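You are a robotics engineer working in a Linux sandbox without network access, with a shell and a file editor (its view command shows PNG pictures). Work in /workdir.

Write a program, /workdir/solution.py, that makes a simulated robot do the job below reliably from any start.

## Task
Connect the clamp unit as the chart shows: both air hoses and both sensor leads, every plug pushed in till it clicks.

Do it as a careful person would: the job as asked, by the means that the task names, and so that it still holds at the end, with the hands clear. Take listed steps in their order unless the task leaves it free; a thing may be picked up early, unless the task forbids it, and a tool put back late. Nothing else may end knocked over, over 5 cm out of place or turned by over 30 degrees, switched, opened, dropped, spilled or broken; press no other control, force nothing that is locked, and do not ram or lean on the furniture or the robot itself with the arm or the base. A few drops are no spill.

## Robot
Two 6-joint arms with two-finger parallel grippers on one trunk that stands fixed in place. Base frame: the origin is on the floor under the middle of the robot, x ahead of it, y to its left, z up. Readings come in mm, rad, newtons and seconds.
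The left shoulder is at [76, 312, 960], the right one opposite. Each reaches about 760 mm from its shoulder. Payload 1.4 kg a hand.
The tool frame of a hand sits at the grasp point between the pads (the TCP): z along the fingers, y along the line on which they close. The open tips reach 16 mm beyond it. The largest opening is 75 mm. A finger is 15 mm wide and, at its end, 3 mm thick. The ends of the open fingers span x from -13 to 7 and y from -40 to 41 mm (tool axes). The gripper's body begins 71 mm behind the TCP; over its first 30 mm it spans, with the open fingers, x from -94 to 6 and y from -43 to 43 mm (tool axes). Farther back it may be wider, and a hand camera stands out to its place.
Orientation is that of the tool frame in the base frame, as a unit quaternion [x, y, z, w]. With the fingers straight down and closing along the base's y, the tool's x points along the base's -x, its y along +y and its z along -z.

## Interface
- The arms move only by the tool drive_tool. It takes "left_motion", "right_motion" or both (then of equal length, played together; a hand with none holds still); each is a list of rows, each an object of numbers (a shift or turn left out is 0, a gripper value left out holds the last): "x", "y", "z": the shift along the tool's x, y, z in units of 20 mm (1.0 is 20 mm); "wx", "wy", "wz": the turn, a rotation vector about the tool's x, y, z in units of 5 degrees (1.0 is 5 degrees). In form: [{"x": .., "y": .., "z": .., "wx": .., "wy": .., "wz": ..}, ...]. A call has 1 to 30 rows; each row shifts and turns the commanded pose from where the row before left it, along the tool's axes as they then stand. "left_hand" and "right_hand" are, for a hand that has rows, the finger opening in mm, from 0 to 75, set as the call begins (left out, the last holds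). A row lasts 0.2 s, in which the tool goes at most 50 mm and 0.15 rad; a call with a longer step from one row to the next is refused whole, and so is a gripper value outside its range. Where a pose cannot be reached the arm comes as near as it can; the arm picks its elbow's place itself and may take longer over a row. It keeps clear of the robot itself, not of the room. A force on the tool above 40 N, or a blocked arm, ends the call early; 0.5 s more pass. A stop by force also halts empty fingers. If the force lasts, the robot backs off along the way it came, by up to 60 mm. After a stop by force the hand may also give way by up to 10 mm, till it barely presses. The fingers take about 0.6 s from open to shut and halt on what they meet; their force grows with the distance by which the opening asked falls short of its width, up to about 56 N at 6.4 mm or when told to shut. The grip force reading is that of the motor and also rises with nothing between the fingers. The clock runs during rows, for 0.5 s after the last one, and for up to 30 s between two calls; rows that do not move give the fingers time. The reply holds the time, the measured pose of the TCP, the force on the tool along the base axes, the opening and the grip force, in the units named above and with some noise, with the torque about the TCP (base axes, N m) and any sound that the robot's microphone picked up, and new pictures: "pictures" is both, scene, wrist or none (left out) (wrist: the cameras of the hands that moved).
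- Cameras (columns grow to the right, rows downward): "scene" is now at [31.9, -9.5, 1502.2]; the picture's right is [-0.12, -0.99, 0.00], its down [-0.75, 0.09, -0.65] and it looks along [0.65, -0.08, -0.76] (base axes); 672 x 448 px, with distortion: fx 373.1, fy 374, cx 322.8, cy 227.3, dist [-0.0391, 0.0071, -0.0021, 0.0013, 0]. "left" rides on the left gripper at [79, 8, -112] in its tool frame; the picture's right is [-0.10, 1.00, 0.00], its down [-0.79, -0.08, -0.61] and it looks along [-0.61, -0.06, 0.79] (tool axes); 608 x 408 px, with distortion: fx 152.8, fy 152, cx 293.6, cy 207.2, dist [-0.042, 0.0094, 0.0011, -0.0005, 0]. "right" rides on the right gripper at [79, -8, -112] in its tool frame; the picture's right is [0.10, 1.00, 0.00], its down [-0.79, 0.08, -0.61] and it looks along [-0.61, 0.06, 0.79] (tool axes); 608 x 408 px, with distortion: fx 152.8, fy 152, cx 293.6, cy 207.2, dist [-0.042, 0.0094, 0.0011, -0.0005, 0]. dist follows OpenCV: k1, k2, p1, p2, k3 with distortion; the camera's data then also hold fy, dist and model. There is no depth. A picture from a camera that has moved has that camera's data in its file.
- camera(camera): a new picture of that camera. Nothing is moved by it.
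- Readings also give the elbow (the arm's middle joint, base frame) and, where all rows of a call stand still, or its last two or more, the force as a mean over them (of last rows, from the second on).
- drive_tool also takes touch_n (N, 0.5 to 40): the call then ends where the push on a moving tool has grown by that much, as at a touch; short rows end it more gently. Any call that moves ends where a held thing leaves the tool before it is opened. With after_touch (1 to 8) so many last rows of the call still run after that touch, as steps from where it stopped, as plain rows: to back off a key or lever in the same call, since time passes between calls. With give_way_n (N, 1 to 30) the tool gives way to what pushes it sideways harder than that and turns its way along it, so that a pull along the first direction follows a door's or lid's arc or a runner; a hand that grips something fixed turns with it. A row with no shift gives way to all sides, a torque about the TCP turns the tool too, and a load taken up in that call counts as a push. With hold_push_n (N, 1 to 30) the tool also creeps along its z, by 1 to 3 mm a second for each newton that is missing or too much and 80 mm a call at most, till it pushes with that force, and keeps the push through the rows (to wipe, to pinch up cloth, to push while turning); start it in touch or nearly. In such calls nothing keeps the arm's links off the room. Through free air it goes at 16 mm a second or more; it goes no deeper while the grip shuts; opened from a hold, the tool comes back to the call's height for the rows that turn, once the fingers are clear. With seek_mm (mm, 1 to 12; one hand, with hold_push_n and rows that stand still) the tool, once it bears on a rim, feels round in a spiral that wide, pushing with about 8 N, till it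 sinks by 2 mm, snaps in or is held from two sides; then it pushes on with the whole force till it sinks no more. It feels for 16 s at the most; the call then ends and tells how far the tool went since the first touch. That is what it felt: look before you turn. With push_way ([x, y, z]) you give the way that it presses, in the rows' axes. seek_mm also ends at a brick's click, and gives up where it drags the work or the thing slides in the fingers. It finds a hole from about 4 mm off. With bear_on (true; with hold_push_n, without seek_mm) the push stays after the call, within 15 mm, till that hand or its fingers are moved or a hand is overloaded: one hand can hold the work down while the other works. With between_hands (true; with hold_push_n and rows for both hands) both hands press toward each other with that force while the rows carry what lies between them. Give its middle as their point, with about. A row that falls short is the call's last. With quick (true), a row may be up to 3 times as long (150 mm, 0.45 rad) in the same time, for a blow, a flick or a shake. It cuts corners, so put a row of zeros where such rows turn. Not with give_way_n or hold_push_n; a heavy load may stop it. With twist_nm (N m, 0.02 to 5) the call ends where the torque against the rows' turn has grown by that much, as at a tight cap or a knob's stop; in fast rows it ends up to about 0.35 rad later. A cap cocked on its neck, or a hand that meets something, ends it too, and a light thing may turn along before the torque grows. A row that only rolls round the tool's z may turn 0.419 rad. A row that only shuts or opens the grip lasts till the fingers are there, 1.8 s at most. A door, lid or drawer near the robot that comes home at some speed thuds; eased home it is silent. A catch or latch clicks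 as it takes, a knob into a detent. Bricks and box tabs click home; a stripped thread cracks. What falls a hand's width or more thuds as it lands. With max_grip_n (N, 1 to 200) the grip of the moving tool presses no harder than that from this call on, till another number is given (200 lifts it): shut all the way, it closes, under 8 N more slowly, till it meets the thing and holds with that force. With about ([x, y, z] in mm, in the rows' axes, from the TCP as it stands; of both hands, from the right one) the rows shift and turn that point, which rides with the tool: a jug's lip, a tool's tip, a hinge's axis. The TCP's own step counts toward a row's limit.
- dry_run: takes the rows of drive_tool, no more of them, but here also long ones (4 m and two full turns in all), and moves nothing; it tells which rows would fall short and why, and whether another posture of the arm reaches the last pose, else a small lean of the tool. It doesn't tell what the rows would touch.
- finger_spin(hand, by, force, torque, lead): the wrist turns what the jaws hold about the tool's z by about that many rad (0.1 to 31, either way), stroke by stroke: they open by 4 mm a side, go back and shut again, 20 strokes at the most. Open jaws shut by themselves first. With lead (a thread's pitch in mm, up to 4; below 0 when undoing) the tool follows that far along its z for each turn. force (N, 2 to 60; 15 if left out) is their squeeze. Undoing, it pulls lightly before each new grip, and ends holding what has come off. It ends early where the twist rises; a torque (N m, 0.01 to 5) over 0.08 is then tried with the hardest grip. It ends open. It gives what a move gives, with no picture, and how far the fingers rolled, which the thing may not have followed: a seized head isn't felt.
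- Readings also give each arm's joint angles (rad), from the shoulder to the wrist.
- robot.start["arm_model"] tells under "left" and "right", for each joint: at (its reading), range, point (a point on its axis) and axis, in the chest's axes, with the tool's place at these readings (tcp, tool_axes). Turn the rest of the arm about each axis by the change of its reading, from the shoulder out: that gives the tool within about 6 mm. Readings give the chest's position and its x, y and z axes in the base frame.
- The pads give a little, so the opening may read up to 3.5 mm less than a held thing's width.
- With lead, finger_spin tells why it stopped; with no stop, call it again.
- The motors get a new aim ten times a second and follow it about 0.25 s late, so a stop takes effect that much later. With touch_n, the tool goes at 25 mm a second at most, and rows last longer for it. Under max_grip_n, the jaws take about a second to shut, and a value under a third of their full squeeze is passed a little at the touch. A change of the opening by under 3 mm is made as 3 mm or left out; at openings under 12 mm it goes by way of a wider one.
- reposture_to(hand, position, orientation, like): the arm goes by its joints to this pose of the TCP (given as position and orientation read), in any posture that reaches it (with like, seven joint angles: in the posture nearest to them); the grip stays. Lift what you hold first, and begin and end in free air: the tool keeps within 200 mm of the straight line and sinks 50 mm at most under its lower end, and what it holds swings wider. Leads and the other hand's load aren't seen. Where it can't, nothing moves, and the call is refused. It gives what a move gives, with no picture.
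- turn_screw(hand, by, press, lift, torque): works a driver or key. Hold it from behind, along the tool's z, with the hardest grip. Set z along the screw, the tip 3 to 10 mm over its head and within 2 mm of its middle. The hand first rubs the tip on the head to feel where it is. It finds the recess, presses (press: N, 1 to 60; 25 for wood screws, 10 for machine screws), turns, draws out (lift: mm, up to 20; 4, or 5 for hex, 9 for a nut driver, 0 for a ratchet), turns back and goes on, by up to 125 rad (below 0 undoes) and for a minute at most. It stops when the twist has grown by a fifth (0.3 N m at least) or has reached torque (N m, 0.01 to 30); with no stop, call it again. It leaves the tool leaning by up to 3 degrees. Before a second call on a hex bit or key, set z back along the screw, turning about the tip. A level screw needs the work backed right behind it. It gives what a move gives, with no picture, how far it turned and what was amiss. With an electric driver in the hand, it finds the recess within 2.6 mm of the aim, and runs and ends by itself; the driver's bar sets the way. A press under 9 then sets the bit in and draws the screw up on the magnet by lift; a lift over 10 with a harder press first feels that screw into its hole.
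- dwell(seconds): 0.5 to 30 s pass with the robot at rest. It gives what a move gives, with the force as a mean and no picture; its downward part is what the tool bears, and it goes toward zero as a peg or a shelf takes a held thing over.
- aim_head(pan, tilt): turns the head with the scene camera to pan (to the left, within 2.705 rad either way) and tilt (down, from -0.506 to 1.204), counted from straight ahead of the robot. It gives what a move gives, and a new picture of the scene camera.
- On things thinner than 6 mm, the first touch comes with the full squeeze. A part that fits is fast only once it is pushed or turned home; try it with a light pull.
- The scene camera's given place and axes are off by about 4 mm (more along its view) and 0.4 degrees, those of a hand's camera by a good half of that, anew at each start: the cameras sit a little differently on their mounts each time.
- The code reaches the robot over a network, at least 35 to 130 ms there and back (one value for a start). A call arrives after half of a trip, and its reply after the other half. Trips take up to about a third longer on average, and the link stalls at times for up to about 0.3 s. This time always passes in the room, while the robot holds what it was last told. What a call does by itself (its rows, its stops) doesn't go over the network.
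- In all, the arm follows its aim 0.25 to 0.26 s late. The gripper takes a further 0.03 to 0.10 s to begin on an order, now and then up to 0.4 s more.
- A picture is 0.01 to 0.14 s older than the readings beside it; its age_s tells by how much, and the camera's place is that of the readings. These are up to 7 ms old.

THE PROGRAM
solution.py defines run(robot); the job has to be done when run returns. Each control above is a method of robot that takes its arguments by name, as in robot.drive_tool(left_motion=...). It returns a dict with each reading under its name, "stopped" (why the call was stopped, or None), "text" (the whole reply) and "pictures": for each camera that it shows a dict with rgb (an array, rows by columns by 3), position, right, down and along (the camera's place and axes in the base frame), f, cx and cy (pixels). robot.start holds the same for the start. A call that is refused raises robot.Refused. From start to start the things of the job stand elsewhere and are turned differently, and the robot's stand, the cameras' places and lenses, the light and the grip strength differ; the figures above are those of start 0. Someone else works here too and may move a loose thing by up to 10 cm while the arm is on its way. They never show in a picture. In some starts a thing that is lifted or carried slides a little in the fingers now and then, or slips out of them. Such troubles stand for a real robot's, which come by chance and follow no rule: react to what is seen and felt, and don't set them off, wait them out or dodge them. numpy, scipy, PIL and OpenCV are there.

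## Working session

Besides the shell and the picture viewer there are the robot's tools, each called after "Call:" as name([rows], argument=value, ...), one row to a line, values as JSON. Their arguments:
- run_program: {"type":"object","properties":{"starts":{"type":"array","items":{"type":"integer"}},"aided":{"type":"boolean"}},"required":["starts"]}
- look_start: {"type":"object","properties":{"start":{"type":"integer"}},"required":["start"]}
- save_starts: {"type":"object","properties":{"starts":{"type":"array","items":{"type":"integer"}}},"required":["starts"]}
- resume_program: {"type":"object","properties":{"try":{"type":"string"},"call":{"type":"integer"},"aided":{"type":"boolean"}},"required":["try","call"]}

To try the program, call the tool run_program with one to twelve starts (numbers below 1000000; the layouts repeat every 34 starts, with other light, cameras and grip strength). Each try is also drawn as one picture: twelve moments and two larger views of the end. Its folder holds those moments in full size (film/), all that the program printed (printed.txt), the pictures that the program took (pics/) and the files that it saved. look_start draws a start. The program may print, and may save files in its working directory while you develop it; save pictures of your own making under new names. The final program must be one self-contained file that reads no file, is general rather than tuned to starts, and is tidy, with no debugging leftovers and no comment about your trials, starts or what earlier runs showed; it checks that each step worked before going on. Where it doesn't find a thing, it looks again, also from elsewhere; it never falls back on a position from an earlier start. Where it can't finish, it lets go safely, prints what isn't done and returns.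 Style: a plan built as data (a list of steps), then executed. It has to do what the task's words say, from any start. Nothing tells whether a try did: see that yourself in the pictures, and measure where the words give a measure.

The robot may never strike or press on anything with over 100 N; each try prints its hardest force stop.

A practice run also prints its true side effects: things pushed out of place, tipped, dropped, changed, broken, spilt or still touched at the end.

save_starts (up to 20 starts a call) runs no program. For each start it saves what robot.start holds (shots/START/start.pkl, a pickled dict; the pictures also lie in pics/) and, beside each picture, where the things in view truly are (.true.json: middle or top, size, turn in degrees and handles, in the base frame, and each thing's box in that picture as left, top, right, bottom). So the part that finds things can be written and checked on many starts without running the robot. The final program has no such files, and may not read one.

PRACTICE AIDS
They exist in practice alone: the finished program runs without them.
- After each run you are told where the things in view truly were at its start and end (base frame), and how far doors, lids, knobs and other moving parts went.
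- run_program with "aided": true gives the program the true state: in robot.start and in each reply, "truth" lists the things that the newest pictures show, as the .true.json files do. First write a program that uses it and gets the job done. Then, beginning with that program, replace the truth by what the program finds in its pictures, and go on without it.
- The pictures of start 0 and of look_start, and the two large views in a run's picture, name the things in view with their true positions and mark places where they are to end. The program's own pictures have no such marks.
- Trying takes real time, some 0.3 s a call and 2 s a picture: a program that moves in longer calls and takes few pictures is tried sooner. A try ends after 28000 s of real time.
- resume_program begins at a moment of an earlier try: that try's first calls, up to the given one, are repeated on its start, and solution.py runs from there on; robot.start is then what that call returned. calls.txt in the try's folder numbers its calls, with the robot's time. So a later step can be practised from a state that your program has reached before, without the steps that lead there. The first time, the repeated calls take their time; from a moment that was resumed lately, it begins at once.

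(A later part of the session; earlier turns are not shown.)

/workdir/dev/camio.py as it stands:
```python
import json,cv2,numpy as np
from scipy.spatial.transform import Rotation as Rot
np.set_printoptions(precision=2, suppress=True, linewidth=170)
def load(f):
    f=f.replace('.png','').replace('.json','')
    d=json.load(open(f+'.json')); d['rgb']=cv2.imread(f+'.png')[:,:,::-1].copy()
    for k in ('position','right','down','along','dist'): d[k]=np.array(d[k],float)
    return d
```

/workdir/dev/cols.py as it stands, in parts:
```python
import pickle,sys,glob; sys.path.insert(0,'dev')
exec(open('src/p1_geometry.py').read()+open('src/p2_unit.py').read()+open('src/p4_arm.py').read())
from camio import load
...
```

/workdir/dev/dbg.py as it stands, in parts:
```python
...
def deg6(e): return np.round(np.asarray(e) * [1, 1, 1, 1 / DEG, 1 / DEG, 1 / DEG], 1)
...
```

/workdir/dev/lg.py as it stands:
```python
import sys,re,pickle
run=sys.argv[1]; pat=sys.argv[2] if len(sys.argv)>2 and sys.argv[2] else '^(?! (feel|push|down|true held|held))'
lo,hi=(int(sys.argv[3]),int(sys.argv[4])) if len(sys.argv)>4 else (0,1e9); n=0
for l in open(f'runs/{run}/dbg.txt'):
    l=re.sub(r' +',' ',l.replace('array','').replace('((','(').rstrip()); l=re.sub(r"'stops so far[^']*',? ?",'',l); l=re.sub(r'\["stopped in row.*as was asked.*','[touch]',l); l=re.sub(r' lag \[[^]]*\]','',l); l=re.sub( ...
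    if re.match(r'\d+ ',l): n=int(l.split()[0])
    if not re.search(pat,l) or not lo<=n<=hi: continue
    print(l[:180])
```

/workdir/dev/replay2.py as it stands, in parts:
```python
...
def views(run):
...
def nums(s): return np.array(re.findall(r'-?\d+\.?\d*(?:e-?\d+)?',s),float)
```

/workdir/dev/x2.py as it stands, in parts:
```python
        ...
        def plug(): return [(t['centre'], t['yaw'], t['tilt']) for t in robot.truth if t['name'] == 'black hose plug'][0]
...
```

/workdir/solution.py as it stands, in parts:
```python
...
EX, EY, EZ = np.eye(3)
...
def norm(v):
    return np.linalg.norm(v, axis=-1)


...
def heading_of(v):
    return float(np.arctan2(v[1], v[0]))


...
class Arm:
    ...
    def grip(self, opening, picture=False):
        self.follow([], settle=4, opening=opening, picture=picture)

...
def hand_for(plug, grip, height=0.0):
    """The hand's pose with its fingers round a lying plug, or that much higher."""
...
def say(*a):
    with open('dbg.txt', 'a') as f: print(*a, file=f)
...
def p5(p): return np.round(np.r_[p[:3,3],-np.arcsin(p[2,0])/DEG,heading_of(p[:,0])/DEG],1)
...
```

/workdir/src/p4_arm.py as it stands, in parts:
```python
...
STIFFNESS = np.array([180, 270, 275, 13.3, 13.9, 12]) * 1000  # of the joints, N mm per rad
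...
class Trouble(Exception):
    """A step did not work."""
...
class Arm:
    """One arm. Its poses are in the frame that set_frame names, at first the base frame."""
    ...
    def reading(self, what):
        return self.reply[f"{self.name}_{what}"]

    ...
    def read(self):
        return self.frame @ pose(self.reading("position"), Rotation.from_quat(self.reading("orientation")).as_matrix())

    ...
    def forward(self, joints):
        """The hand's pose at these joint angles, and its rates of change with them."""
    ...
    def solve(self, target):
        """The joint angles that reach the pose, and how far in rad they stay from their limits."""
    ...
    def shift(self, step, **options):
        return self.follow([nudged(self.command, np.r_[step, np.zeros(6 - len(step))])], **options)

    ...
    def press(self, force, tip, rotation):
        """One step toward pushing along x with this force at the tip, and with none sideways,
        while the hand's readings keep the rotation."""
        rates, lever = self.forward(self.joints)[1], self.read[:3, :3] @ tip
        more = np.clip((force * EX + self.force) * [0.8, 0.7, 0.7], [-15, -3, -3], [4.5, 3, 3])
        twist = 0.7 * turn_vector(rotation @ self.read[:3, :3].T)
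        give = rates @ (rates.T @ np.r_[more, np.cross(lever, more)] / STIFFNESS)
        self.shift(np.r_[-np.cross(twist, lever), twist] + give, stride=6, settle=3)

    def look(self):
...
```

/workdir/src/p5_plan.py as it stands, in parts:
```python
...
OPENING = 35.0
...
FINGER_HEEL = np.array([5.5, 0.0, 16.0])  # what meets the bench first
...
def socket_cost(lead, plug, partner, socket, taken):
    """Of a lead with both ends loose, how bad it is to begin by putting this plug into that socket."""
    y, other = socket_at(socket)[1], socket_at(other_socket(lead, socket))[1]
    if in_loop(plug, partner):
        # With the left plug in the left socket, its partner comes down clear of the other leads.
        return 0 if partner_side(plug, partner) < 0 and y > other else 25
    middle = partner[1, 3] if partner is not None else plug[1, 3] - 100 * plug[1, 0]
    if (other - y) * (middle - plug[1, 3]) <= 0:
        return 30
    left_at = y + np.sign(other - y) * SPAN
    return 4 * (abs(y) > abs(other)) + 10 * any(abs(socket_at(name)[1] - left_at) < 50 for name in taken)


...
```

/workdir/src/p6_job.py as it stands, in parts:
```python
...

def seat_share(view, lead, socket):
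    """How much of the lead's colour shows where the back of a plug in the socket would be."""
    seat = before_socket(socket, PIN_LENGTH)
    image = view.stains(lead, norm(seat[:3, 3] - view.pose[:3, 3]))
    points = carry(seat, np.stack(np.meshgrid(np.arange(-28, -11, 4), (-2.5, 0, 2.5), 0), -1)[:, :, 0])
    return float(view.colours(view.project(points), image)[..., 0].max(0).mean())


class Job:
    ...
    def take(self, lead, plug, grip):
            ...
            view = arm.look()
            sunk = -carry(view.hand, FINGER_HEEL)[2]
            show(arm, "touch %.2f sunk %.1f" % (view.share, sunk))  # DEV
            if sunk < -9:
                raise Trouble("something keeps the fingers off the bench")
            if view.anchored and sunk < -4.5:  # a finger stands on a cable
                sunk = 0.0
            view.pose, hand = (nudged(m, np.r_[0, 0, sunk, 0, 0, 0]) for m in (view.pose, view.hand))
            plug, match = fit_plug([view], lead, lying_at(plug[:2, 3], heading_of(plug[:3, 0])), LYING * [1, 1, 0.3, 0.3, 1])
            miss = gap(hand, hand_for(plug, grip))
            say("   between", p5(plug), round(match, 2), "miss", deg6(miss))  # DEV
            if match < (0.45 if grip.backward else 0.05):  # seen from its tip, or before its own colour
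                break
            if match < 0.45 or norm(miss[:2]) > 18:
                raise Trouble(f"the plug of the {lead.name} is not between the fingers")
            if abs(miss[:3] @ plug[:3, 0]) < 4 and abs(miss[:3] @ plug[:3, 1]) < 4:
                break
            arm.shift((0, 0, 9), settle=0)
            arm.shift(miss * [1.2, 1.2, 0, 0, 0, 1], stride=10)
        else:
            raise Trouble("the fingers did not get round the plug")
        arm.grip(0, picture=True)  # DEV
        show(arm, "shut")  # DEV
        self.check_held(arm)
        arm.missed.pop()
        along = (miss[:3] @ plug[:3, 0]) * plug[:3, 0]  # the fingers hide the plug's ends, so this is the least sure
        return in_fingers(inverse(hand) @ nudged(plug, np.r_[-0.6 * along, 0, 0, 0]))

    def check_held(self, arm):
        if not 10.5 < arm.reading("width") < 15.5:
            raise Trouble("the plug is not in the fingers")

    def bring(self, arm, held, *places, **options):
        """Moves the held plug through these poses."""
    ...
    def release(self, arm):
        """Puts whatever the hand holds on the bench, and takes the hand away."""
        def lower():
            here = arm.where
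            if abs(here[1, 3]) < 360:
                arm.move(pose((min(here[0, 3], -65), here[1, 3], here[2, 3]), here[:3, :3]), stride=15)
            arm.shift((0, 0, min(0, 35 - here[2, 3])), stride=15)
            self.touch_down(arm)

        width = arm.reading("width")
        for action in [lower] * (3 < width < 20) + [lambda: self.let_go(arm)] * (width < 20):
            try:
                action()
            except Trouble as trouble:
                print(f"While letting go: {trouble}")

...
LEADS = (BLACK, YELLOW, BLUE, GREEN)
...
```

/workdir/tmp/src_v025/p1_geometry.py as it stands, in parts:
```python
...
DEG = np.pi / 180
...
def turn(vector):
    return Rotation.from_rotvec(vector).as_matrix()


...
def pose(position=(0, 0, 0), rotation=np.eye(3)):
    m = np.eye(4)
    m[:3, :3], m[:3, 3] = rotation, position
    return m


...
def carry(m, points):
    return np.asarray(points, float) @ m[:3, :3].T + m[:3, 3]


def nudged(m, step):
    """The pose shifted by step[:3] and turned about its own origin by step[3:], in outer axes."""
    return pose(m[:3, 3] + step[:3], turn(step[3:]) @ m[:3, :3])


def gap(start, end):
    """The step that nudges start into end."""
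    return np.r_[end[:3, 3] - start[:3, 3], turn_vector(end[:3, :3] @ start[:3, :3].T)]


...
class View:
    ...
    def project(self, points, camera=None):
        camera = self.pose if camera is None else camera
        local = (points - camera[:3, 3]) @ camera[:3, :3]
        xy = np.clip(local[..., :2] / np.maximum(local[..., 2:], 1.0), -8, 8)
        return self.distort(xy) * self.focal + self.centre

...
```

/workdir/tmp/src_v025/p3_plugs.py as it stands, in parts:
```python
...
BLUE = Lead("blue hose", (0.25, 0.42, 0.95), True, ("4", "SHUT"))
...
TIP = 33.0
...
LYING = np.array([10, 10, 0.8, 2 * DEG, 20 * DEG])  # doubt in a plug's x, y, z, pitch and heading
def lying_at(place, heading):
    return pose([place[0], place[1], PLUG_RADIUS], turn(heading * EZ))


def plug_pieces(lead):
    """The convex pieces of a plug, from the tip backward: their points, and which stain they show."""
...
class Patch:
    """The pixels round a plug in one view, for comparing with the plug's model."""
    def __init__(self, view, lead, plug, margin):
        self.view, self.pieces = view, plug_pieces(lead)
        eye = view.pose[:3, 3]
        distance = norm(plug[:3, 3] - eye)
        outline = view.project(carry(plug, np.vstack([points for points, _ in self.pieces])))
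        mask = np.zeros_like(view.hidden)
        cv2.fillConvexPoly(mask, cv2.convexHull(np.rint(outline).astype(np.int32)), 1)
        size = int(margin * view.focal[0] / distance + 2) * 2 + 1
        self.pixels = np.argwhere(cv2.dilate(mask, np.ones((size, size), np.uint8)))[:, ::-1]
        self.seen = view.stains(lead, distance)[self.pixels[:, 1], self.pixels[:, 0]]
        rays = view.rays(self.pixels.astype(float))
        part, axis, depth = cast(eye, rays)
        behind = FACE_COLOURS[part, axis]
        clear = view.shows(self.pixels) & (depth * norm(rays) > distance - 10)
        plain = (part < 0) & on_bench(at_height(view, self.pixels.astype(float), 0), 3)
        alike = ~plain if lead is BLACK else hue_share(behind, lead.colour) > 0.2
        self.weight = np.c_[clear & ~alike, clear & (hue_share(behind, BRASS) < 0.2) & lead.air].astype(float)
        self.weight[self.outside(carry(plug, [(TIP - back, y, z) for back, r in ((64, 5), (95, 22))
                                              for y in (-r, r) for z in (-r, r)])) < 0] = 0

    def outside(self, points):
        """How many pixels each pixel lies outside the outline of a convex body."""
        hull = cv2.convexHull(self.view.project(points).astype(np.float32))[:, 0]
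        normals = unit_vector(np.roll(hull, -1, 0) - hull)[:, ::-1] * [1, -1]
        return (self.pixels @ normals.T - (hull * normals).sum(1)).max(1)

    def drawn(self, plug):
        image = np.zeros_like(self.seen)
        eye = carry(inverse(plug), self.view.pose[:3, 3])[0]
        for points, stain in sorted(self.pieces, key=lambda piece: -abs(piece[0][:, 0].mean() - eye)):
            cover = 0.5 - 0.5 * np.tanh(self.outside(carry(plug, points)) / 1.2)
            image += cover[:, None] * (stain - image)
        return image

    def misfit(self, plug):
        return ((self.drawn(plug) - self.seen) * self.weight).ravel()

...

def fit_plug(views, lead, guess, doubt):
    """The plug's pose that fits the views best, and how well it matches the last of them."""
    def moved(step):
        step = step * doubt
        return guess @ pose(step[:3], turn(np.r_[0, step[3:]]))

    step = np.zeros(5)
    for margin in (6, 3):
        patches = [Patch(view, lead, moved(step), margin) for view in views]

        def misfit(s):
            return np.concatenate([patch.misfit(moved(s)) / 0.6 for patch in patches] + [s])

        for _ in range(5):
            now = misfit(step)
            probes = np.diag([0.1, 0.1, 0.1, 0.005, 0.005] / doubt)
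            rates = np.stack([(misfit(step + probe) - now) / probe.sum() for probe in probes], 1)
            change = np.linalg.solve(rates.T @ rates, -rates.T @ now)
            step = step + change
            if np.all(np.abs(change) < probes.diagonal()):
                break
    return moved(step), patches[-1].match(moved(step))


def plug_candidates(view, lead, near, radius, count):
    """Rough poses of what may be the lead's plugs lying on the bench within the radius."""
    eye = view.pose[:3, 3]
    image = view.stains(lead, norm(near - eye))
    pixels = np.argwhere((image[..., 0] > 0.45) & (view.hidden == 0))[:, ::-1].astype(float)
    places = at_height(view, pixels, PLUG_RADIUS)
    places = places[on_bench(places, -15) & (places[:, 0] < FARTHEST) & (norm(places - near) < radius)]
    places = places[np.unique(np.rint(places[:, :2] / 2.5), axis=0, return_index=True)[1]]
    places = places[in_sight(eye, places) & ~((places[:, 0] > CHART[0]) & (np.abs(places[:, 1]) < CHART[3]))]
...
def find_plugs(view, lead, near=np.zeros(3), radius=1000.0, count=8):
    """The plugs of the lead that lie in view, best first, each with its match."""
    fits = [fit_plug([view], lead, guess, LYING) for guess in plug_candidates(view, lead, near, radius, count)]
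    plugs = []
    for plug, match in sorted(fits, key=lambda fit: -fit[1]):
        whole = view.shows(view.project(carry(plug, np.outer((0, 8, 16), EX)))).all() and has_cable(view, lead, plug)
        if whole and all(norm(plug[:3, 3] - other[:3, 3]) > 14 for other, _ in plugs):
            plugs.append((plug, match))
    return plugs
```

View /workdir/runs/027_start176/film.png

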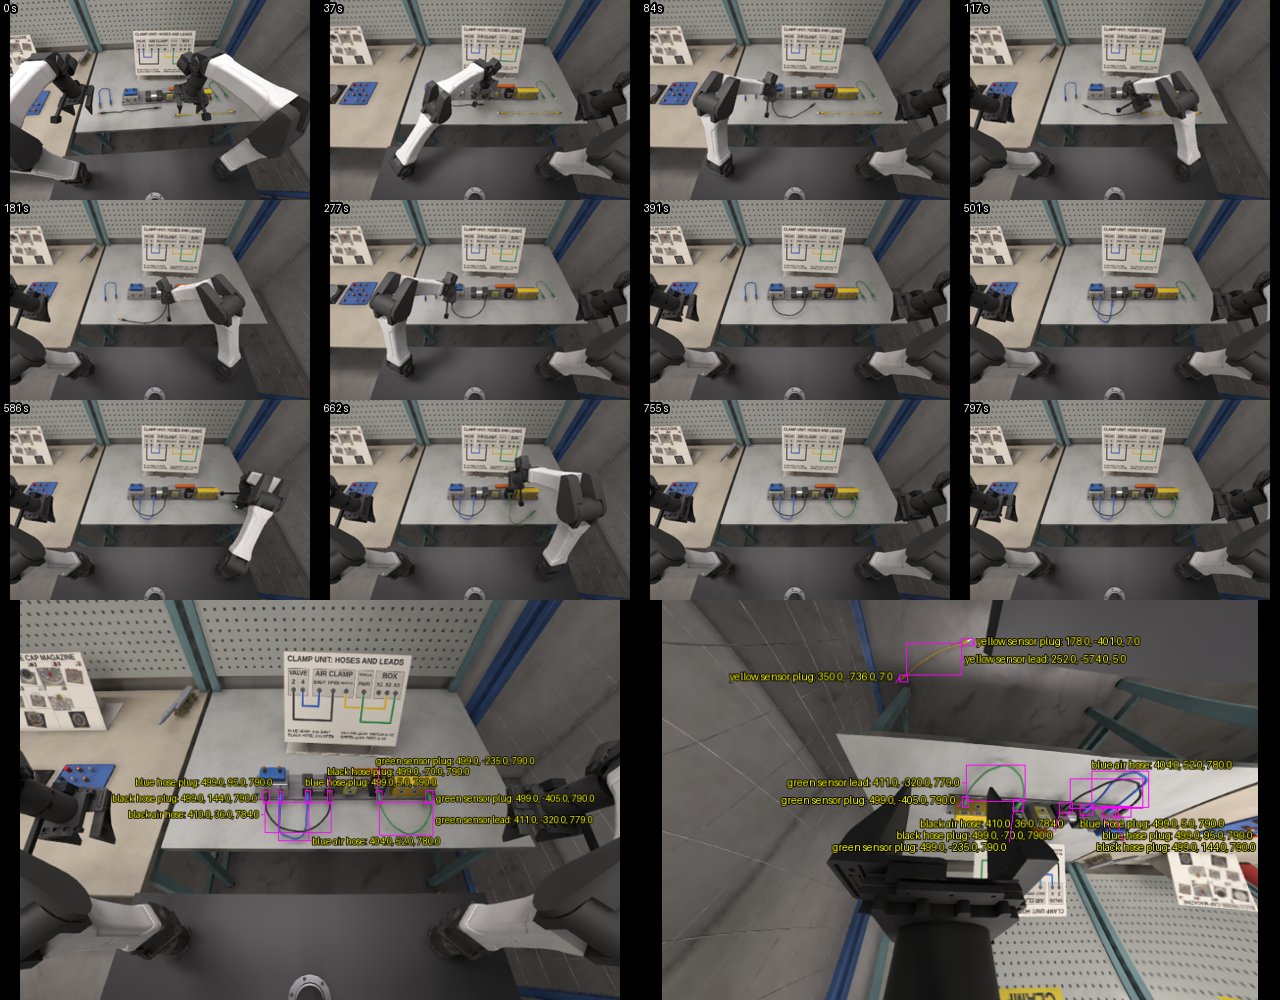

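```bash
cd /workdir && python3 - <<'EOF'
import pickle,glob,numpy as np,re
from scipy.spatial.transform import Rotation as Ro
np.set_printoptions(precision=1,suppress=True,linewidth=200)
for run in sorted(glob.glob('runs/02[0-7]_*')):
    try: L=pickle.load(open(run+'/log.pkl','rb'))
    except: continue
    for i,(n,k,rep) in enumerate(L):
        if rep.get('stopped') and ('blocked' in rep['stopped'] or 'limit' in rep['stopped']):
            a='left' if 'left_motion' in k else 'right'
            print(run[5:],i+1,rep['stopped'][:75])
            for j in range(i-3,i+1):
                kk,r=L[j][1],L[j][2]
                if a+'_motion' not in kk: continue
                rows=kk[a+'_motion']; R=Ro.from_quat(r[a+'_orientation'])
                s=R.apply(np.sum([[x['x'],x['y'],x['z']] for x in rows],0)*20); w=R.apply(np.sum([[x['wx'],x['wy'],x['wz']] for x in rows],0)*5)
                print('    rows',len(rows),'shift',s,w,'pos',np.array(r[a+'_position']),'F',r.get(a+'_mean force'),r[a+'_contact_force'])
EOF
for s in 171 177 174; do echo "=== $s"; n=$(grep -m1 TROUBLE runs/027_start$s/dbg.txt | cut -d' ' -f2); python3 dev/lg.py 027_start$s '^plan|TROUBLE|touch|between|shut|found|hover|turn' $((n-10)) $((n+10)) | cut -c1-170; done
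```

```text
020_start68 162 stopped in row 8 (right hand): the force on the tool passed its limit at 41
    rows 4 shift [ 0.9 -1.5  1.6] [-0.3  0.2  0.1] pos [ 484.5 -208.3  806.4] F [-14.13, -0.3, -0.01] [-14.0, 1.4, -0.1]
    rows 4 shift [ 3.4 -0.6  0.8] [ 0.  -0.6 -0.1] pos [ 484.9 -208.5  806.6] F [-15.38, -0.38, 0.61] [-14.4, -0.1, -0.1]
    rows 5 shift [11.6  0.5  2.2] [ 0.3 -2.7 -0.5] pos [ 485.5 -208.7  806.3] F [-13.97, 0.63, 4.63] [-13.3, 1.2, 5.2]
    rows 10 shift [38.9  7.8  4.3] [ 1.7 -8.4 -0.8] pos [ 486.9 -208.   803.5] F None [-1.8, 1.0, 5.4]
021_start116 110 stopped in row 6 (right hand): the arm was blocked; the commanded pose is n
    rows 7 shift [19.5  7.5  3.5] [ 1.8 -4.2 -1.3] pos [487.2   2.4 802.1] F [-21.24, -0.07, 5.87] [-18.1, 2.4, 5.7]
    rows 6 shift [13.4  4.8  3.1] [ 1.1 -2.9 -0.9] pos [488.2   2.5 802.1] F [-24.78, -2.01, 5.96] [-22.8, -0.4, 5.4]
    rows 5 shift [ 7.4 -2.9  2.2] [-0.5 -1.7 -0.4] pos [489.2   2.2 802.4] F [-25.08, 1.06, 4.6] [-24.6, -0.4, 4.9]
    rows 6 shift [14.   9.1  1.8] [ 2.2 -3.1 -1.1] pos [483.    2.6 800.9] F [-33.38, -2.88, 7.57] [-4.9, -0.6, -0.1]
025_start56 124 stopped in row 9 (right hand): the arm was blocked; the commanded pose is n
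    rows 4 shift [-2.  -5.1  0.9] [-0.7  0.7 -0.1] pos [436.8 -91.1 807.6] F [-21.27, 2.74, 7.19] [-20.9, 2.7, 7.2]
    rows 8 shift [22.1 16.5  5.4] [ 4.2 -4.6 -0.8] pos [438.6 -90.3 807.2] F [-35.18, -5.15, 14.88] [-34.3, -4.7, 14.0]
    rows 8 shift [-19.5 -17.4  -1.7] [-3.7  4.2  0.6] pos [437.6 -91.4 808. ] F [-17.13, 4.25, 1.24] [-16.3, 3.7, 1.5]
    rows 9 shift [22.5 20.5  3.8] [ 4.5 -4.8 -0.8] pos [433.9 -89.5 805.7] F [-35.28, -6.95, 14.93] [-4.7, 1.3, 4.8]
026_start158 163 stopped in row 6 (right hand): the force on the tool passed its limit at 40
    rows 8 shift [-20.3 -17.4  -3.3] [-3.7  4.4  0.5] pos [434.8 -91.3 808.7] F [-16.37, 4.5, 3.47] [-16.5, 3.5, 3.1]
    rows 9 shift [27.  22.4  7.5] [ 5.2 -5.7 -0.9] pos [437.  -90.1 807.8] F [-34.47, -6.16, 15.4] [-33.7, -6.7, 15.4]
    rows 6 shift [-10.6 -14.3  -0.6] [-3.1  2.1  0.1] pos [436.4 -91.4 808.6] F [-21.25, 2.99, 6.23] [-21.2, 2.1, 6.9]
    rows 9 shift [28.4 20.4  4.8] [ 4.6 -6.1 -1.1] pos [432.8 -89.8 805.3] F None [-0.7, 1.9, 2.2]
026_start159 315 stopped in row 5 (right hand): the force on the tool passed its limit at 58
    rows 8 shift [ -0.9   0.2 -35. ] [0. 0. 0.] pos [414.3 -98.8 762.9] F None [-1.2, -0.7, 5.3]
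    rows 1 shift [ 0.2 -0.1  9. ] [0. 0. 0.] pos [414.7 -98.6 771.3] F None [1.1, 0.0, -0.6]
    rows 7 shift [30.6 50.4 -4.2] [0.2 0.1 2.3] pos [419.  -84.2 767.9] F None [1.5, 0.4, -1.3]
026_start160 110 stopped in row 8 (right hand): the arm was blocked; the commanded pose is n
    rows 7 shift [17.8  5.5  4. ] [ 1.3 -3.9 -0.7] pos [482.8 -92.5 805.4] F [-19.43, -0.57, 6.63] [-17.7, -0.3, 6.1]
    rows 6 shift [14.2  3.   3.2] [ 0.6 -3.1 -0.6] pos [483.8 -92.5 805.2] F [-24.2, -1.52, 6.71] [-21.0, -1.2, 7.7]
    rows 4 shift [ 3.3 -2.1  1.9] [-0.4 -0.8 -0.4] pos [484.  -93.1 804.9] F [-21.05, 1.34, 6.84] [-20.5, 1.4, 8.3]
    rows 8 shift [23.8 11.3  2.7] [ 2.6 -5.2 -1.1] pos [492.  -89.8 801.5] F [-30.35, -4.35, 7.04] [-2.5, 0.7, 2.1]
027_start176 51 stopped in row 8 (left hand): the arm was blocked; the commanded pose is no
    rows 5 shift [ 8.1 -0.2  0.7] [-0.1 -1.4  0.4] pos [480.8 147.8 796.9] F [-18.69, 1.84, 4.28] [-18.9, 1.7, 4.3]
    rows 6 shift [16.8  1.   3.2] [ 0.2 -3.7  0.8] pos [482.7 149.1 796.6] F [-26.27, 0.91, 9.55] [-25.2, -0.3, 9.1]
    rows 4 shift [-4.9  2.7  1.2] [0.2 0.9 0.1] pos [482.2 149.2 797.3] F [-16.47, -3.12, 5.93] [-15.3, -3.3, 5.2]
    rows 9 shift [ 31.5 -15.8   2.1] [-3.8 -7.   0.9] pos [478.7 148.  793.7] F [-34.45, 2.83, 16.44] [-3.3, -1.3, 3.0]
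=== 171
192 hover 0.60 at [-46.66 173.78 82.26] F [0.4, -0.5, 1.2] w 34.6 0.1
 found blue hose [([-33., 177.1, 7.7, 0.3, 11.8]), 0.96)]
195 touch 0.47 sunk 0.1 at [-45.4 175.49 15.43] F [-3.4, -1.0, 5.5] w 34.6 0.1 [touch]
 between [-39.8 176.8 7.2 0.8 8.4] 0.23 miss [-5. -0.3 -0. -0.2 0.1 -3.6]
TROUBLE 195 the plug of the blue hose is not between the fingers
 found blue hose [([-30.9, 177.2, 7.2, -0.1, 12.3]), 0.94)]
plan blue hose SHUT right F [-30.9 177.2 7.2 -0.1 12.3] 42.0 0.0 [2.53]
198 hover 0.60 at [-48.54 172.63 84.37] F [-1.0, -0.9, 1.2] w 34.6 0.1
 found blue hose [([-32.4, 177.5, 7.4, 0.4, 11.7]), 0.96)]
201 touch 0.49 sunk -0.5 at [-43.97 175.71 16.02] F [-2.4, -1.7, 3.8] w 34.4 0.0 [touch]
 between [-32. 178. 7.2 -0. 12.3] 0.0 miss [1.5 0.1 0. 0.7 0.4 1.1]
202 shut at [-43.37 176.5 15.53] F [-1.0, 1.2, 2.1] w 13.4 58.9
=== 177
207 hover 0.56 at [-48.65 173.31 82.06] F [0.9, 0.6, 1.1] w 34.7 0.0
 found blue hose [([-32.2, 184.5, 7.6, 0.7, 16.3]), 0.96)]
211 touch 0.41 sunk 0.5 at [-41.74 175.93 15.03] F [-3.0, -1.0, 4.8] w 34.5 0.1 [touch]
 between [-32.1 184.4 7.2 0.5 17.1] 0.4 miss [0.9 2.4 0. -0.7 0.1 1.]
TROUBLE 211 the plug of the blue hose is not between the fingers
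 found blue hose [([-30.5, 184.6, 7.2, -0.1, 16.8]), 0.92)]
plan blue hose SHUT left F [-30.5 184.6 7.2 -0.1 16.8] 35.0 27.0 [7.96]
214 hover 0.55 at [-46.65 170.96 85.15] F [0.5, -0.4, 0.3] w 34.7 0.1
 found blue hose [([-32.3, 184.8, 7.4, -0.1, 16.2]), 0.96)]
217 touch 0.31 sunk -0.2 at [-38.65 175.84 16.42] F [-0.5, -0.4, 4.1] w 34.7 0.4 [touch]
 between [-31.7 184.9 6.9 0.7 19.2] 0.92 miss [0.6 2.4 -0.3 -0. -0.1 3.]
218 shut at [-39.14 177.13 16.24] F [0.7, -0.6, 2.5] w 12.9 51.2
=== 174
137 hover 0.42 at [54.99 398.16 81.29] F [0.9, -0.6, 0.7] w 35.3 0.0
 found blue hose [([54.4, 392.3, 7.3, 2.3, -149.3]), 0.96)]
140 touch 0.43 sunk -0.1 at [54.82 394.57 16.97] F [3.6, 0.0, 3.6] w 35.3 0.1 [touch]
 between [54.9 392.8 7.1 -0. -149.2] 0.94 miss [1.9 -0.7 -0.1 -0.1 0.2 -0.]
141 shut at [56.42 394.06 17.57] F [1.4, 0.0, -0.2] w 12.7 59.2
TROUBLE 147 the left arm: out of reach
 found blue hose [([-21.5, 437.4, 7.2, 0.6, -94.6]), 0.93), ([81.8, 439.4, 7.2, 0.5, -79.]), 0.93), ([134.7, 300.7, 7.2, 0.5, 87.7]), 0.79)]
plan blue hose 4 left F [81.8 439.4 7.2 0.5 -79.] 28.0 0.0 [27.4 27.4 0.47 25.47]
150 hover 0.87 at [76.71 436.87 85.88] F [-0.9, 0.1, 1.0] w 34.7 0.1
 found blue hose [([78.9, 437.4, 7.4, 0.8, -79.]), 0.96)]
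154 touch 0.00 sunk -1.4 at [81.17 444.72 18.11] F [-3.8, -0.9, 0.6] w 34.7 0.1 [touch]
 between [79.1 440.5 7.1 0.7 -78.5] 0.95 miss [-3.6 3.1 -0.1 0.2 0.6 0.5]
155 shut at [80.67 444.03 17.42] F [1.4, 0.6, 1.9] w 12.7 58.7
```

```bash
cd /workdir && cat > dev/t_press.py <<'EOF'
exec(open('dev/replay2.py').read())
run,n0,n1,name=sys.argv[1],int(sys.argv[2]),int(sys.argv[3]),sys.argv[4]
st=int(run.split('start')[1]); L=pickle.load(open(f'runs/{run}/log.pkl','rb'))
class R: start=pickle.load(open(f'shots/{st%34}/start.pkl','rb'))
a=Arm(R,name)
l=next(l for l in open(f'runs/{run}/dbg.txt') if l.startswith(f'{n0} front'))
lag=nums(re.search(r'lag \[(.*?)\]',l)[1])*[1,1,1,DEG,DEG,DEG]
a.reply=L[n0-1][2]; cmd=nudged(a.read,-lag)
F0=None
for n in range(n0+1,n1+1):
    _,k,rep=L[n-1]
    for r in k[name+'_motion']:
        cmd=cmd@pose(np.array([r['x'],r['y'],r['z']])*20,turn(np.array([r['wx'],r['wy'],r['wz']])*5*DEG))
    a.reply=rep
    qc,room=a.solve(cmd); qr=a.solve(a.read)[0]; J=a.forward(qr)[1]
    W=-np.linalg.solve(J.T,STIFFNESS*(qc-qr))
    print(n,'dq deg',np.round((qc-qr)/DEG,1),'room %.2f'%room,'lag',deg6(gap(a.read,cmd)),'pred',np.round(W[:3],1),'read',np.round(a.force,1),np.round(rep[name+'_wrist_torque'],2))
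EOF
python3 dev/t_press.py 027_start176 29 51 left | tail -13; python3 dev/t_press.py 026_start158 143 163 right | tail -13
```

```text
39 dq deg [-0.2  0.2 -0.3 -3.4  0.3 -0.6] room 0.69 lag [14.9 -2.8  4.4 -0.8 -3.3 -0.1] pred [-8.7  1.4  3. ] read [-6.2  1.3  5.2] [ 0.   -0.15  0.05]
40 dq deg [-0.2  0.2 -0.3 -3.8  0.4 -0.6] room 0.69 lag [16.7 -3.6  5.3 -0.9 -3.8 -0.2] pred [-8.1  1.4  3. ] read [-7.   0.4  5.9] [ 0.01 -0.18  0.04]
41 dq deg [-0.1  0.1 -0.3 -4.3  0.5 -0.7] room 0.69 lag [18.5 -4.3  6.1 -1.  -4.3 -0.2] pred [-7.4  1.4  3.3] read [-6.7 -0.2  5. ] [ 0.02 -0.14  0.06]
42 dq deg [-0.1  0.1 -0.1 -5.   0.6 -0.7] room 0.69 lag [20.4 -4.7  6.9 -1.1 -4.9 -0.2] pred [-2.5 -0.7  3.9] read [-7.3  0.6  5.4] [ 0.   -0.14  0.04]
43 dq deg [-0.1 -0.2  0.  -5.6  1.1 -0.5] room 0.70 lag [22.4 -4.6  9.2 -1.  -5.7  0.1] pred [ 5.8 -3.7  2.4] read [-6.3 -0.6  5.9] [ 0.   -0.1   0.04]
44 dq deg [-0.1 -0.1 -0.4 -8.5  1.4 -0.5] room 0.70 lag [35.5 -9.  16.5 -2.  -8.8  0.4] pred [-4.1  0.5  3. ] read [-9.9  1.3  4.4] [-0.02 -0.09  0.11]
45 dq deg [-0.2 -0.2 -0.6 -9.   2.  -0.6] room 0.70 lag [39.1 -7.7 19.8 -1.8 -9.7  0.7] pred [-7.2  1.   1.4] read [-8.7  1.8 -0.7] [-0.02  0.26  0.04]
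46 dq deg [-0.4 -0.  -1.2 -9.8  3.1 -0.8] room 0.69 lag [ 46.3  -5.1  23.7  -1.2 -11.2   1.4] pred [-23.9   6.7   1.1] read [-13.2   0.3  -1.2] [-0.04  0.08  0.05]
47 dq deg [ -0.4   0.1  -1.4 -10.4   3.5  -0.7] room 0.68 lag [ 50.2  -4.8  24.6  -1.2 -12.    1.8] pred [-30.5   9.1   2. ] read [-14.9   0.2  -2. ] [-0.01  0.15  0.03]
48 dq deg [ -0.6   0.   -1.  -12.8   3.9  -0.8] room 0.67 lag [ 57.1  -4.7  27.5  -1.6 -14.    2.1] pred [-19.7   3.1   5. ] read [-18.7   1.8   4.3] [-0.05 -0.09  0.02]
49 dq deg [ -0.7  -0.   -0.6 -17.    5.3  -0.7] room 0.67 lag [ 70.5  -4.1  35.3  -1.9 -18.    3.2] pred [-7.8 -3.2  9.3] read [-26.3   0.9   9.6] [-0.06 -0.18  0.02]
50 dq deg [ -0.8  -0.4  -0.3 -15.8   5.2  -0.6] room 0.67 lag [ 65.9  -1.7  34.1  -1.6 -16.9   3.2] pred [ 2.8 -8.2  6.3] read [-16.5  -3.1   5.9] [ 0.01  0.04 -0.07]
51 dq deg [ -0.9   0.8  -1.6 -24.4   5.2   0. ] room 0.66 lag [ 99.  -13.8  51.9  -5.3 -25.    4.2] pred [-40.7   8.7  18.6] read [-34.4   2.8  16.4] [0.08 0.13 0.  ]
151 dq deg [-0.4  0.4 -0.7  0.8 -0.1  0. ] room 0.80 lag [ 1.6 -1.8 -0.8 -0.2  0.4 -0.4] pred [-18.6 -10.5   0.9] read [-4.5 -1.2  4.7] [ 0.   -0.22 -0.03]
152 dq deg [-0.4  0.1 -0.7 -1.4  1.4  0.3] room 0.80 lag [11.6 -0.6  5.7  0.3 -2.3 -1.5] pred [-16.   -8.   -0.9] read [-3.   0.1 -0.2] [0.01 0.05 0.01]
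153 dq deg [-0.7 -0.  -0.9 -4.5  2.2  0.3] room 0.80 lag [24.3  2.8 13.8  1.7 -5.5 -2.2] pred [-17.6  -6.3  -0.7] read [-9.3 -1.3  1.5] [ 0.01  0.   -0.03]
154 dq deg [-0.8  0.  -1.2 -4.6  3.   0.3] room 0.79 lag [27.8  1.4 16.3  1.4 -6.2 -2.7] pred [-24.4 -10.5  -2.2] read [-9.8  0.2  1. ] [0.01 0.02 0.  ]
155 dq deg [-0.8  0.1 -1.2 -6.8  3.7  0.3] room 0.79 lag [35.6  3.9 20.9  2.1 -8.3 -3.2] pred [-25.3 -10.8   0.2] read [-12.4  -1.   -0.9] [0.02 0.11 0.01]
156 dq deg [-0.9  0.1 -1.3 -7.8  4.6  0. ] room 0.79 lag [40.1  2.4 23.9  1.9 -9.6 -3.7] pred [-25.5  -9.6   0.6] read [-11.9   0.3   1.1] [0.   0.16 0.04]
157 dq deg [ -1.1   0.4  -1.4 -13.1   5.6   0.3] room 0.78 lag [ 57.2   8.2  35.    4.2 -14.2  -4.9] pred [-31.1 -11.    7.9] read [-25.3  -3.2  10.1] [-0.02 -0.15 -0.05]
158 dq deg [ -1.3  -0.1  -1.2 -10.6   6.3   0.1] room 0.78 lag [ 51.1   0.2  31.6   2.4 -12.7  -5.2] pred [-23.1  -4.2   2. ] read [-18.4   3.3   8. ] [-0.01 -0.02  0.04]
159 dq deg [ -1.3   0.5  -1.7 -17.8   6.    0.7] room 0.77 lag [ 72.6  14.9  47.7   6.9 -18.4  -5.7] pred [-38.5 -13.8  12.3] read [-33.4  -5.5  16.5] [ 0.07 -0.26 -0.12]
160 dq deg [ -1.3  -0.4  -1.3 -11.2   6.5   0.4] room 0.78 lag [ 54.1   1.2  36.3   2.9 -13.5  -5.6] pred [-21.4  -3.   -1.9] read [-16.4   4.5   3.5] [-0.07  0.04  0.  ]
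161 dq deg [ -1.1   0.4  -1.8 -19.4   6.2   0.9] room 0.77 lag [ 77.4  18.6  54.2   8.1 -20.   -5.9] pred [-38.1 -14.6  11.1] read [-34.5  -6.2  15.4] [-0.01 -0.22 -0.15]
162 dq deg [ -1.3  -0.3  -1.4 -15.5   7.1   0.2] room 0.78 lag [ 67.1   7.2  47.6   4.9 -17.4  -6. ] pred [-23.4  -3.6   1.9] read [-21.2   3.    6.2] [-0.08  0.06  0.  ]
163 dq deg [ -1.6   1.2  -3.  -24.    7.8   0.7] room 0.76 lag [ 97.2  21.1  68.2   9.7 -24.7  -7.5] pred [-70.3 -32.8  18.7] read [-0.7  1.9  2.2] [-0.08 -0.16  0.  ]
```

```bash
cd /workdir && python3 - <<'EOF'
def sub(path, a, b, n=1):
    s = open(path).read()
    assert s.count(a) >= 1, (path, a)
    open(path, 'w').write(s.replace(a, b) if n == 0 else s.replace(a, b, n))

sub('src/p4_arm.py', """        give = rates @ (rates.T @ np.r_[more, np.cross(lever, more)] / STIFFNESS)
        self.shift(np.r_[-np.cross(twist, lever), twist] + give, stride=6, settle=3)
""", """        step = (np.linalg.lstsq(rates, np.r_[-np.cross(twist, lever), twist], rcond=None)[0]
                + rates.T @ np.r_[more, np.cross(lever, more)] / STIFFNESS)
        aimed = self.solve(self.command)[0]  # under load the joints' aims lie far from their readings
        self.shift(gap(self.forward(aimed)[0], self.forward(aimed + step)[0]), stride=6, settle=3)
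""")
sub('src/p3_plugs.py', """        self.weight[self.outside(carry(plug, [(TIP - back, y, z) for back, r in ((64, 5), (95, 22))
                                              for y in (-r, r) for z in (-r, r)])) < 0] = 0
""", """        cable = [(TIP - back, y, z) for back, r in ((64, 5), (95, 22)) for y in (-r, r) for z in (-7, 5)]
        self.weight[self.outside(carry(plug, cable)) < 0] = 0
""")
sub('src/p5_plan.py', "return 4 * (abs(y) > abs(other)) + 10 *", "return 7 * (abs(y) > abs(other)) + 10 *")
sub('src/p6_job.py', """        self.check_held(arm)
        arm.missed.pop()
""", """        if not holds_plug(arm):
            self.let_go(arm)
            raise Trouble(f"the fingers did not shut on the plug of the {lead.name}")
        arm.missed.pop()
""")
sub('src/p6_job.py', """    def check_held(self, arm):
        if not 10.5 < arm.reading("width") < 15.5:
            raise Trouble("the plug is not in the fingers")

""", "")
sub('src/p6_job.py', """        self.check_held(arm)

    def let_go""", """        if not holds_plug(arm):
            raise Trouble("the plug has slipped in the fingers")

    def let_go""")
sub('src/p6_job.py', """def seat_share(""", """def holds_plug(arm):
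    return 10.5 < arm.reading("width") < 15.5


def seat_share(""")
sub('src/p6_job.py', """        width = arm.reading("width")
        for action in [lower] * (3 < width < 20) + [lambda: self.let_go(arm)] * (width < 20):
""", """        width, shut = arm.reading("width"), arm.reading("width") < OPENING - 4
        for action in [lower] * (shut and width > 2) + [lambda: self.let_go(arm)] * shut:
""")
EOF
./mk.sh; python3 -c "import solution"
cat > dev/t_between.py <<'EOF'
"""Refits the 'between' pictures with the present code."""
exec(open('dev/replay2.py').read())
for run in sys.argv[1:]:
    T=open(f'runs/{run}/dbg.txt').read().split('\n'); ev={}; lead=None; lean=None
    for i,l in enumerate(T):
        if l.startswith('plan'): lead=next(x for x in LEADS if x.name in l); lean=re.search(r'\] (\S+) (\S+)',l)[1]+(' B' if ' B ' in l else '')
        if ' hover ' in l and 'array' in T[i+1]: prior=nums(re.search(r'array\(\[(.*?)\]',T[i+1])[1])
        if ' touch ' in l and 'between' in T[i+1]:
            ev[int(l.split()[0])]=(lead,prior,nums(T[i+1])[:6],lean); prior=nums(T[i+1])[:5]
    for n,c,v,a in views(run):
        if n in ev:
            lead,prior,old,lean=ev[n]; sunk=-carry(v.hand,FINGER_HEEL)[2]
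            v.pose=nudged(v.pose,np.r_[0,0,sunk,0,0,0])
            p,m=fit_plug([v],lead,lying_at(prior[:2],prior[4]*DEG),LYING*[1,1,.3,.3,1])
            d=p[:2,3]-old[:2]
            print(run,n,lead.name[:5],lean,'old %.2f new %.2f'%(old[5],m),'moved %.1f %.1f'%(d@p[:2,0],d@p[:2,1]),'from hover %.1f'%((p[:2,3]-prior[:2])@p[:2,0]),flush=True)
EOF
export OMP_NUM_THREADS=1 OPENBLAS_NUM_THREADS=1; (python3 dev/t_between.py 027_start171 026_start166 > tmp/r0.txt 2>&1 &) ; python3 dev/t_between.py 027_start177 027_start159 > tmp/r1.txt 2>&1; sleep 6; cat tmp/r0.txt tmp/r1.txt
```

```text
027_start171 16 black 28.0 old 0.94 new 0.94 moved 0.2 0.0 from hover -4.1
027_start171 20 black 28.0 old 0.94 new 0.94 moved 0.1 0.0 from hover -0.4
027_start171 50 black 28.0 old 0.95 new 0.95 moved 0.2 -0.0 from hover -4.5
027_start171 55 black 28.0 old 0.95 new 0.95 moved 0.2 -0.0 from hover -0.6
027_start171 86 yello 28.0 old 0.97 new 0.97 moved -0.0 0.0 from hover 5.1
027_start171 90 yello 28.0 old 0.96 new 0.96 moved 0.0 -0.0 from hover -1.8
027_start171 120 yello 28.0 old 0.96 new 0.96 moved -0.1 -0.0 from hover -0.3
027_start171 148 blue  14.0 B old 0.95 new 0.94 moved -0.1 -0.0 from hover 0.0
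027_start171 162 blue  28.0 old 0.95 new 0.95 moved 0.2 0.0 from hover -0.4
027_start171 195 blue  42.0 old 0.23 new 0.35 moved 2.7 -0.7 from hover -4.1
027_start171 201 blue  42.0 old 0.00 new 0.20 moved 1.4 0.4 from hover 2.0
027_start171 234 green 35.0 B old 0.57 new 0.78 moved 0.7 0.3 from hover -2.8
027_start171 240 green 35.0 B old 0.52 new 0.78 moved 1.9 0.6 from hover -0.1
027_start171 254 green 28.0 old 0.95 new 0.95 moved 0.0 -0.0 from hover 2.5
027_start171 287 green 28.0 old 0.96 new 0.96 moved 0.0 0.0 from hover -2.0
026_start166 16 green (True, old 0.95 new 0.94 moved -0.0 0.0 from hover 1.8
026_start166 34 black 28.0 old 0.93 new 0.93 moved 0.0 -0.0 from hover -2.6
026_start166 67 black 28.0 old 0.95 new 0.95 moved 0.0 0.0 from hover -2.0
026_start166 98 yello 28.0 old 0.95 new 0.95 moved -0.0 -0.0 from hover 3.7
026_start166 130 yello 42.0 old 0.00 new 0.96 moved -3.7 -0.7 from hover -3.8
026_start166 136 yello 35.0 old 0.96 new 0.96 moved -0.0 0.1 from hover -0.1
026_start166 244 blue  14.0 B old 0.95 new 0.95 moved 0.0 0.0 from hover -1.7
026_start166 258 blue  28.0 old 0.96 new 0.96 moved 0.1 0.1 from hover 3.2
026_start166 289 blue  28.0 old 0.96 new 0.96 moved 0.0 0.0 from hover 1.0
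026_start166 318 green 14.0 B old 0.95 new 0.95 moved 0.4 -0.0 from hover -0.3
026_start166 329 green 28.0 old 0.96 new 0.96 moved -0.1 -0.0 from hover -0.6
026_start166 359 green 28.0 old 0.95 new 0.95 moved 0.1 0.1 from hover 0.4
027_start177 16 black 28.0 old 0.94 new 0.94 moved -0.0 0.0 from hover -3.9
027_start177 48 black 28.0 old 0.95 new 0.95 moved -0.1 -0.0 from hover -2.6
027_start177 81 yello 28.0 old 0.96 new 0.96 moved 0.1 0.0 from hover 2.3
027_start177 109 yello 28.0 old 0.96 new 0.96 moved 0.0 0.0 from hover 0.6
027_start177 140 blue  14.0 B old 0.94 new 0.94 moved -0.0 -0.0 from hover -0.1
027_start177 153 blue  28.0 old 0.96 new 0.96 moved 0.2 -0.0 from hover -2.5
027_start177 211 blue  42.0 old 0.40 new 0.26 moved 4.1 -0.1 from hover 4.1
027_start177 217 blue  35.0 old 0.92 new 0.92 moved 0.0 -0.0 from hover 0.6
027_start177 247 green 14.0 B old 0.95 new 0.95 moved 0.0 -0.0 from hover -0.4
027_start177 260 green 28.0 old 0.96 new 0.96 moved -0.1 -0.2 from hover -0.8
027_start177 292 green 28.0 old 0.96 new 0.96 moved 0.0 -0.0 from hover -0.1
027_start159 16 black 28.0 old 0.95 new 0.95 moved -0.1 0.1 from hover -2.5
027_start159 49 black 28.0 old 0.95 new 0.95 moved -0.2 0.1 from hover -1.6
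027_start159 83 yello 42.0 old 0.00 new 0.95 moved 1.4 0.3 from hover 1.3
027_start159 138 yello 28.0 old 0.96 new 0.96 moved -0.3 0.0 from hover 2.1
027_start159 169 blue  14.0 B old 0.95 new 0.95 moved 0.1 -0.1 from hover 0.4
027_start159 182 blue  28.0 old 0.95 new 0.95 moved -0.2 0.4 from hover -0.2
027_start159 217 blue  28.0 old 0.96 new 0.96 moved -0.2 0.0 from hover 0.7
027_start159 249 green 14.0 B old 0.96 new 0.96 moved 0.2 -0.1 from hover 1.7
027_start159 262 green 28.0 old 0.95 new 0.87 moved 20.4 -38.0 from hover 2.5
027_start159 294 green 28.0 old 0.96 new 0.96 moved -0.3 0.2 from hover -0.1
```

```bash
cd /workdir && cat > dev/t_ov.py <<'EOF'
exec(open('dev/replay2.py').read())
ims=[]
for run,n0,xy,h in (('027_start177',211,(-32.2,184.5),16.3),):
  for n,c,v,a in views(run):
    if n==n0:
        sunk=-carry(v.hand,FINGER_HEEL)[2]; v.pose=nudged(v.pose,np.r_[0,0,sunk,0,0,0])
        p0=lying_at(xy,h*DEG); p,m=fit_plug([v],BLUE,p0,LYING*[1,1,.3,.3,1])
        P=Patch(v,BLUE,p,3); d=P.drawn(p); print(m,(P.weight*d**2).sum(0),(P.weight*d*P.seen).sum(0),(d**2).sum(0))
        c=v.project(p[:3,3]).astype(int); r=30;k=7
        W=np.zeros(v.rgb.shape); W[P.pixels[:,1],P.pixels[:,0],:2]=P.weight*255
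        s=v.stained[BLUE]
        for im in (np.clip(v.rgb*170,0,255)[...,::-1],np.dstack([s[...,0]*255,v.hidden*60,s[...,1]*255]),W):
            z=cv2.resize(im.astype(np.uint8)[c[1]-r:c[1]+r,c[0]-r:c[0]+r],None,fx=k,fy=k,interpolation=cv2.INTER_NEAREST)
            for pts,_ in plug_pieces(BLUE): cv2.polylines(z,[cv2.convexHull(np.rint((v.project(carry(p,pts))-c+r+.5)*k-.5).astype(np.int32))],True,(0,0,255),1)
            ims.append(cv2.rotate(z,cv2.ROTATE_180))
        break
cv2.imwrite('tmp/a.png',np.hstack(ims))
EOF
python3 dev/t_ov.py
```

```text
0.2558132999178144 [126.7    9.44] [33.5   0.46] [229.59   9.44]
```

View /workdir/tmp/a.png

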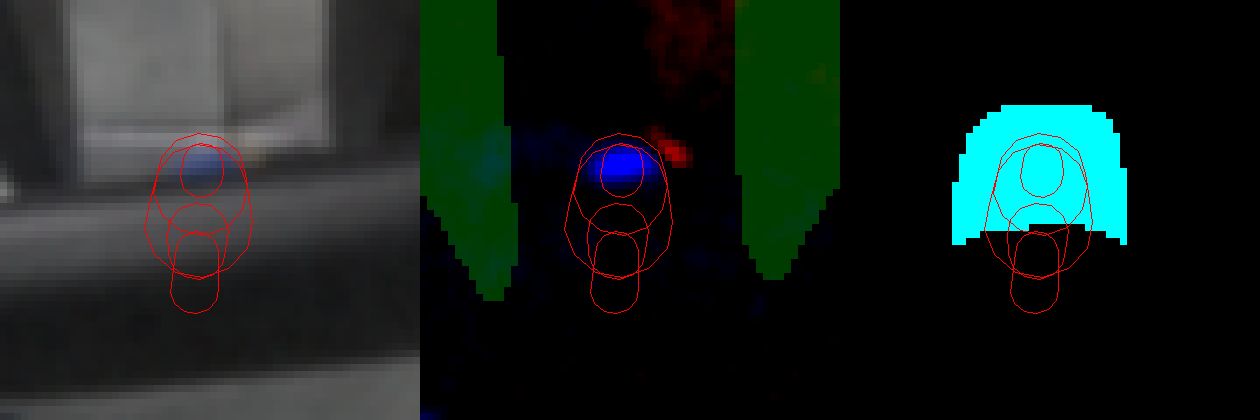

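```bash
cd /workdir && python3 - <<'EOF'
def sub(path, a, b, n=1):
    s = open(path).read()
    assert s.count(a) >= 1, (path, a)
    open(path, 'w').write(s.replace(a, b) if n == 0 else s.replace(a, b, n))

sub('src/p6_job.py', """            plug, match = fit_plug([view], lead, lying_at(plug[:2, 3], heading_of(plug[:3, 0])), LYING * [1, 1, 0.3, 0.3, 1])
            miss = gap(hand, hand_for(plug, grip))
            say("   between", p5(plug), round(match, 2), "miss", deg6(miss))  # DEV
            if match < (0.45 if grip.backward else 0.05):  # seen from its tip, or before its own colour
                break
            if match < 0.45 or norm(miss[:2]) > 18:
""", """            plug = refit_plug(view, lead, plug)
            miss = gap(hand, hand_for(plug, grip))
            say("   between", p5(plug), "miss", deg6(miss))  # DEV
            if norm(miss[:2]) > 18:
""")
sub('src/p3_plugs.py', """def plug_candidates(""", """def refit_plug(view, lead, plug):
    \"\"\"A lying plug as the view shows it from close by or, where something hides it, as it was known.\"\"\"
    for along in (0, -9, 9):
        guess = lying_at(carry(plug, along * EX), heading_of(plug[:3, 0]))
        seen, match = fit_plug(view, lead, guess, LYING * [1, 1, 0.3, 0.3, 1])
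        say("     refit", along, round(match, 2))  # DEV
        if match > 0.5 and norm(seen[:3, 3] - plug[:3, 3]) < 18:
            return seen
    return plug


def plug_candidates(""")
sub('src/p3_plugs.py', """def fit_plug(views, lead, guess, doubt):
    \"\"\"The plug's pose that fits the views best, and how well it matches the last of them.\"\"\"""",
"""def fit_plug(view, lead, guess, doubt):
    \"\"\"The plug's pose that fits the view best, and how well it matches.\"\"\"""")
sub('src/p3_plugs.py', "patches = [Patch(view, lead, moved(step), margin) for view in views]", "patch = Patch(view, lead, moved(step), margin)")
sub('src/p3_plugs.py', "return np.concatenate([patch.misfit(moved(s)) / 0.6 for patch in patches] + [s])", "return np.r_[patch.misfit(moved(s)) / 0.6, s]")
sub('src/p3_plugs.py', "patches[-1].match", "patch.match")
sub('src/p3_plugs.py', "fit_plug([view], lead, guess, LYING)", "fit_plug(view, lead, guess, LYING)")
EOF
./mk.sh; python3 -c "import solution"; grep -n 'fit_plug(' solution.py
```

```text
501:def fit_plug(view, lead, guess, doubt):
525:def refit_plug(view, lead, plug):
529:        seen, match = fit_plug(view, lead, guess, LYING * [1, 1, 0.3, 0.3, 1])
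569:    fits = [fit_plug(view, lead, guess, LYING) for guess in plug_candidates(view, lead, near, radius, count)]
1284:            plug = refit_plug(view, lead, plug)
```

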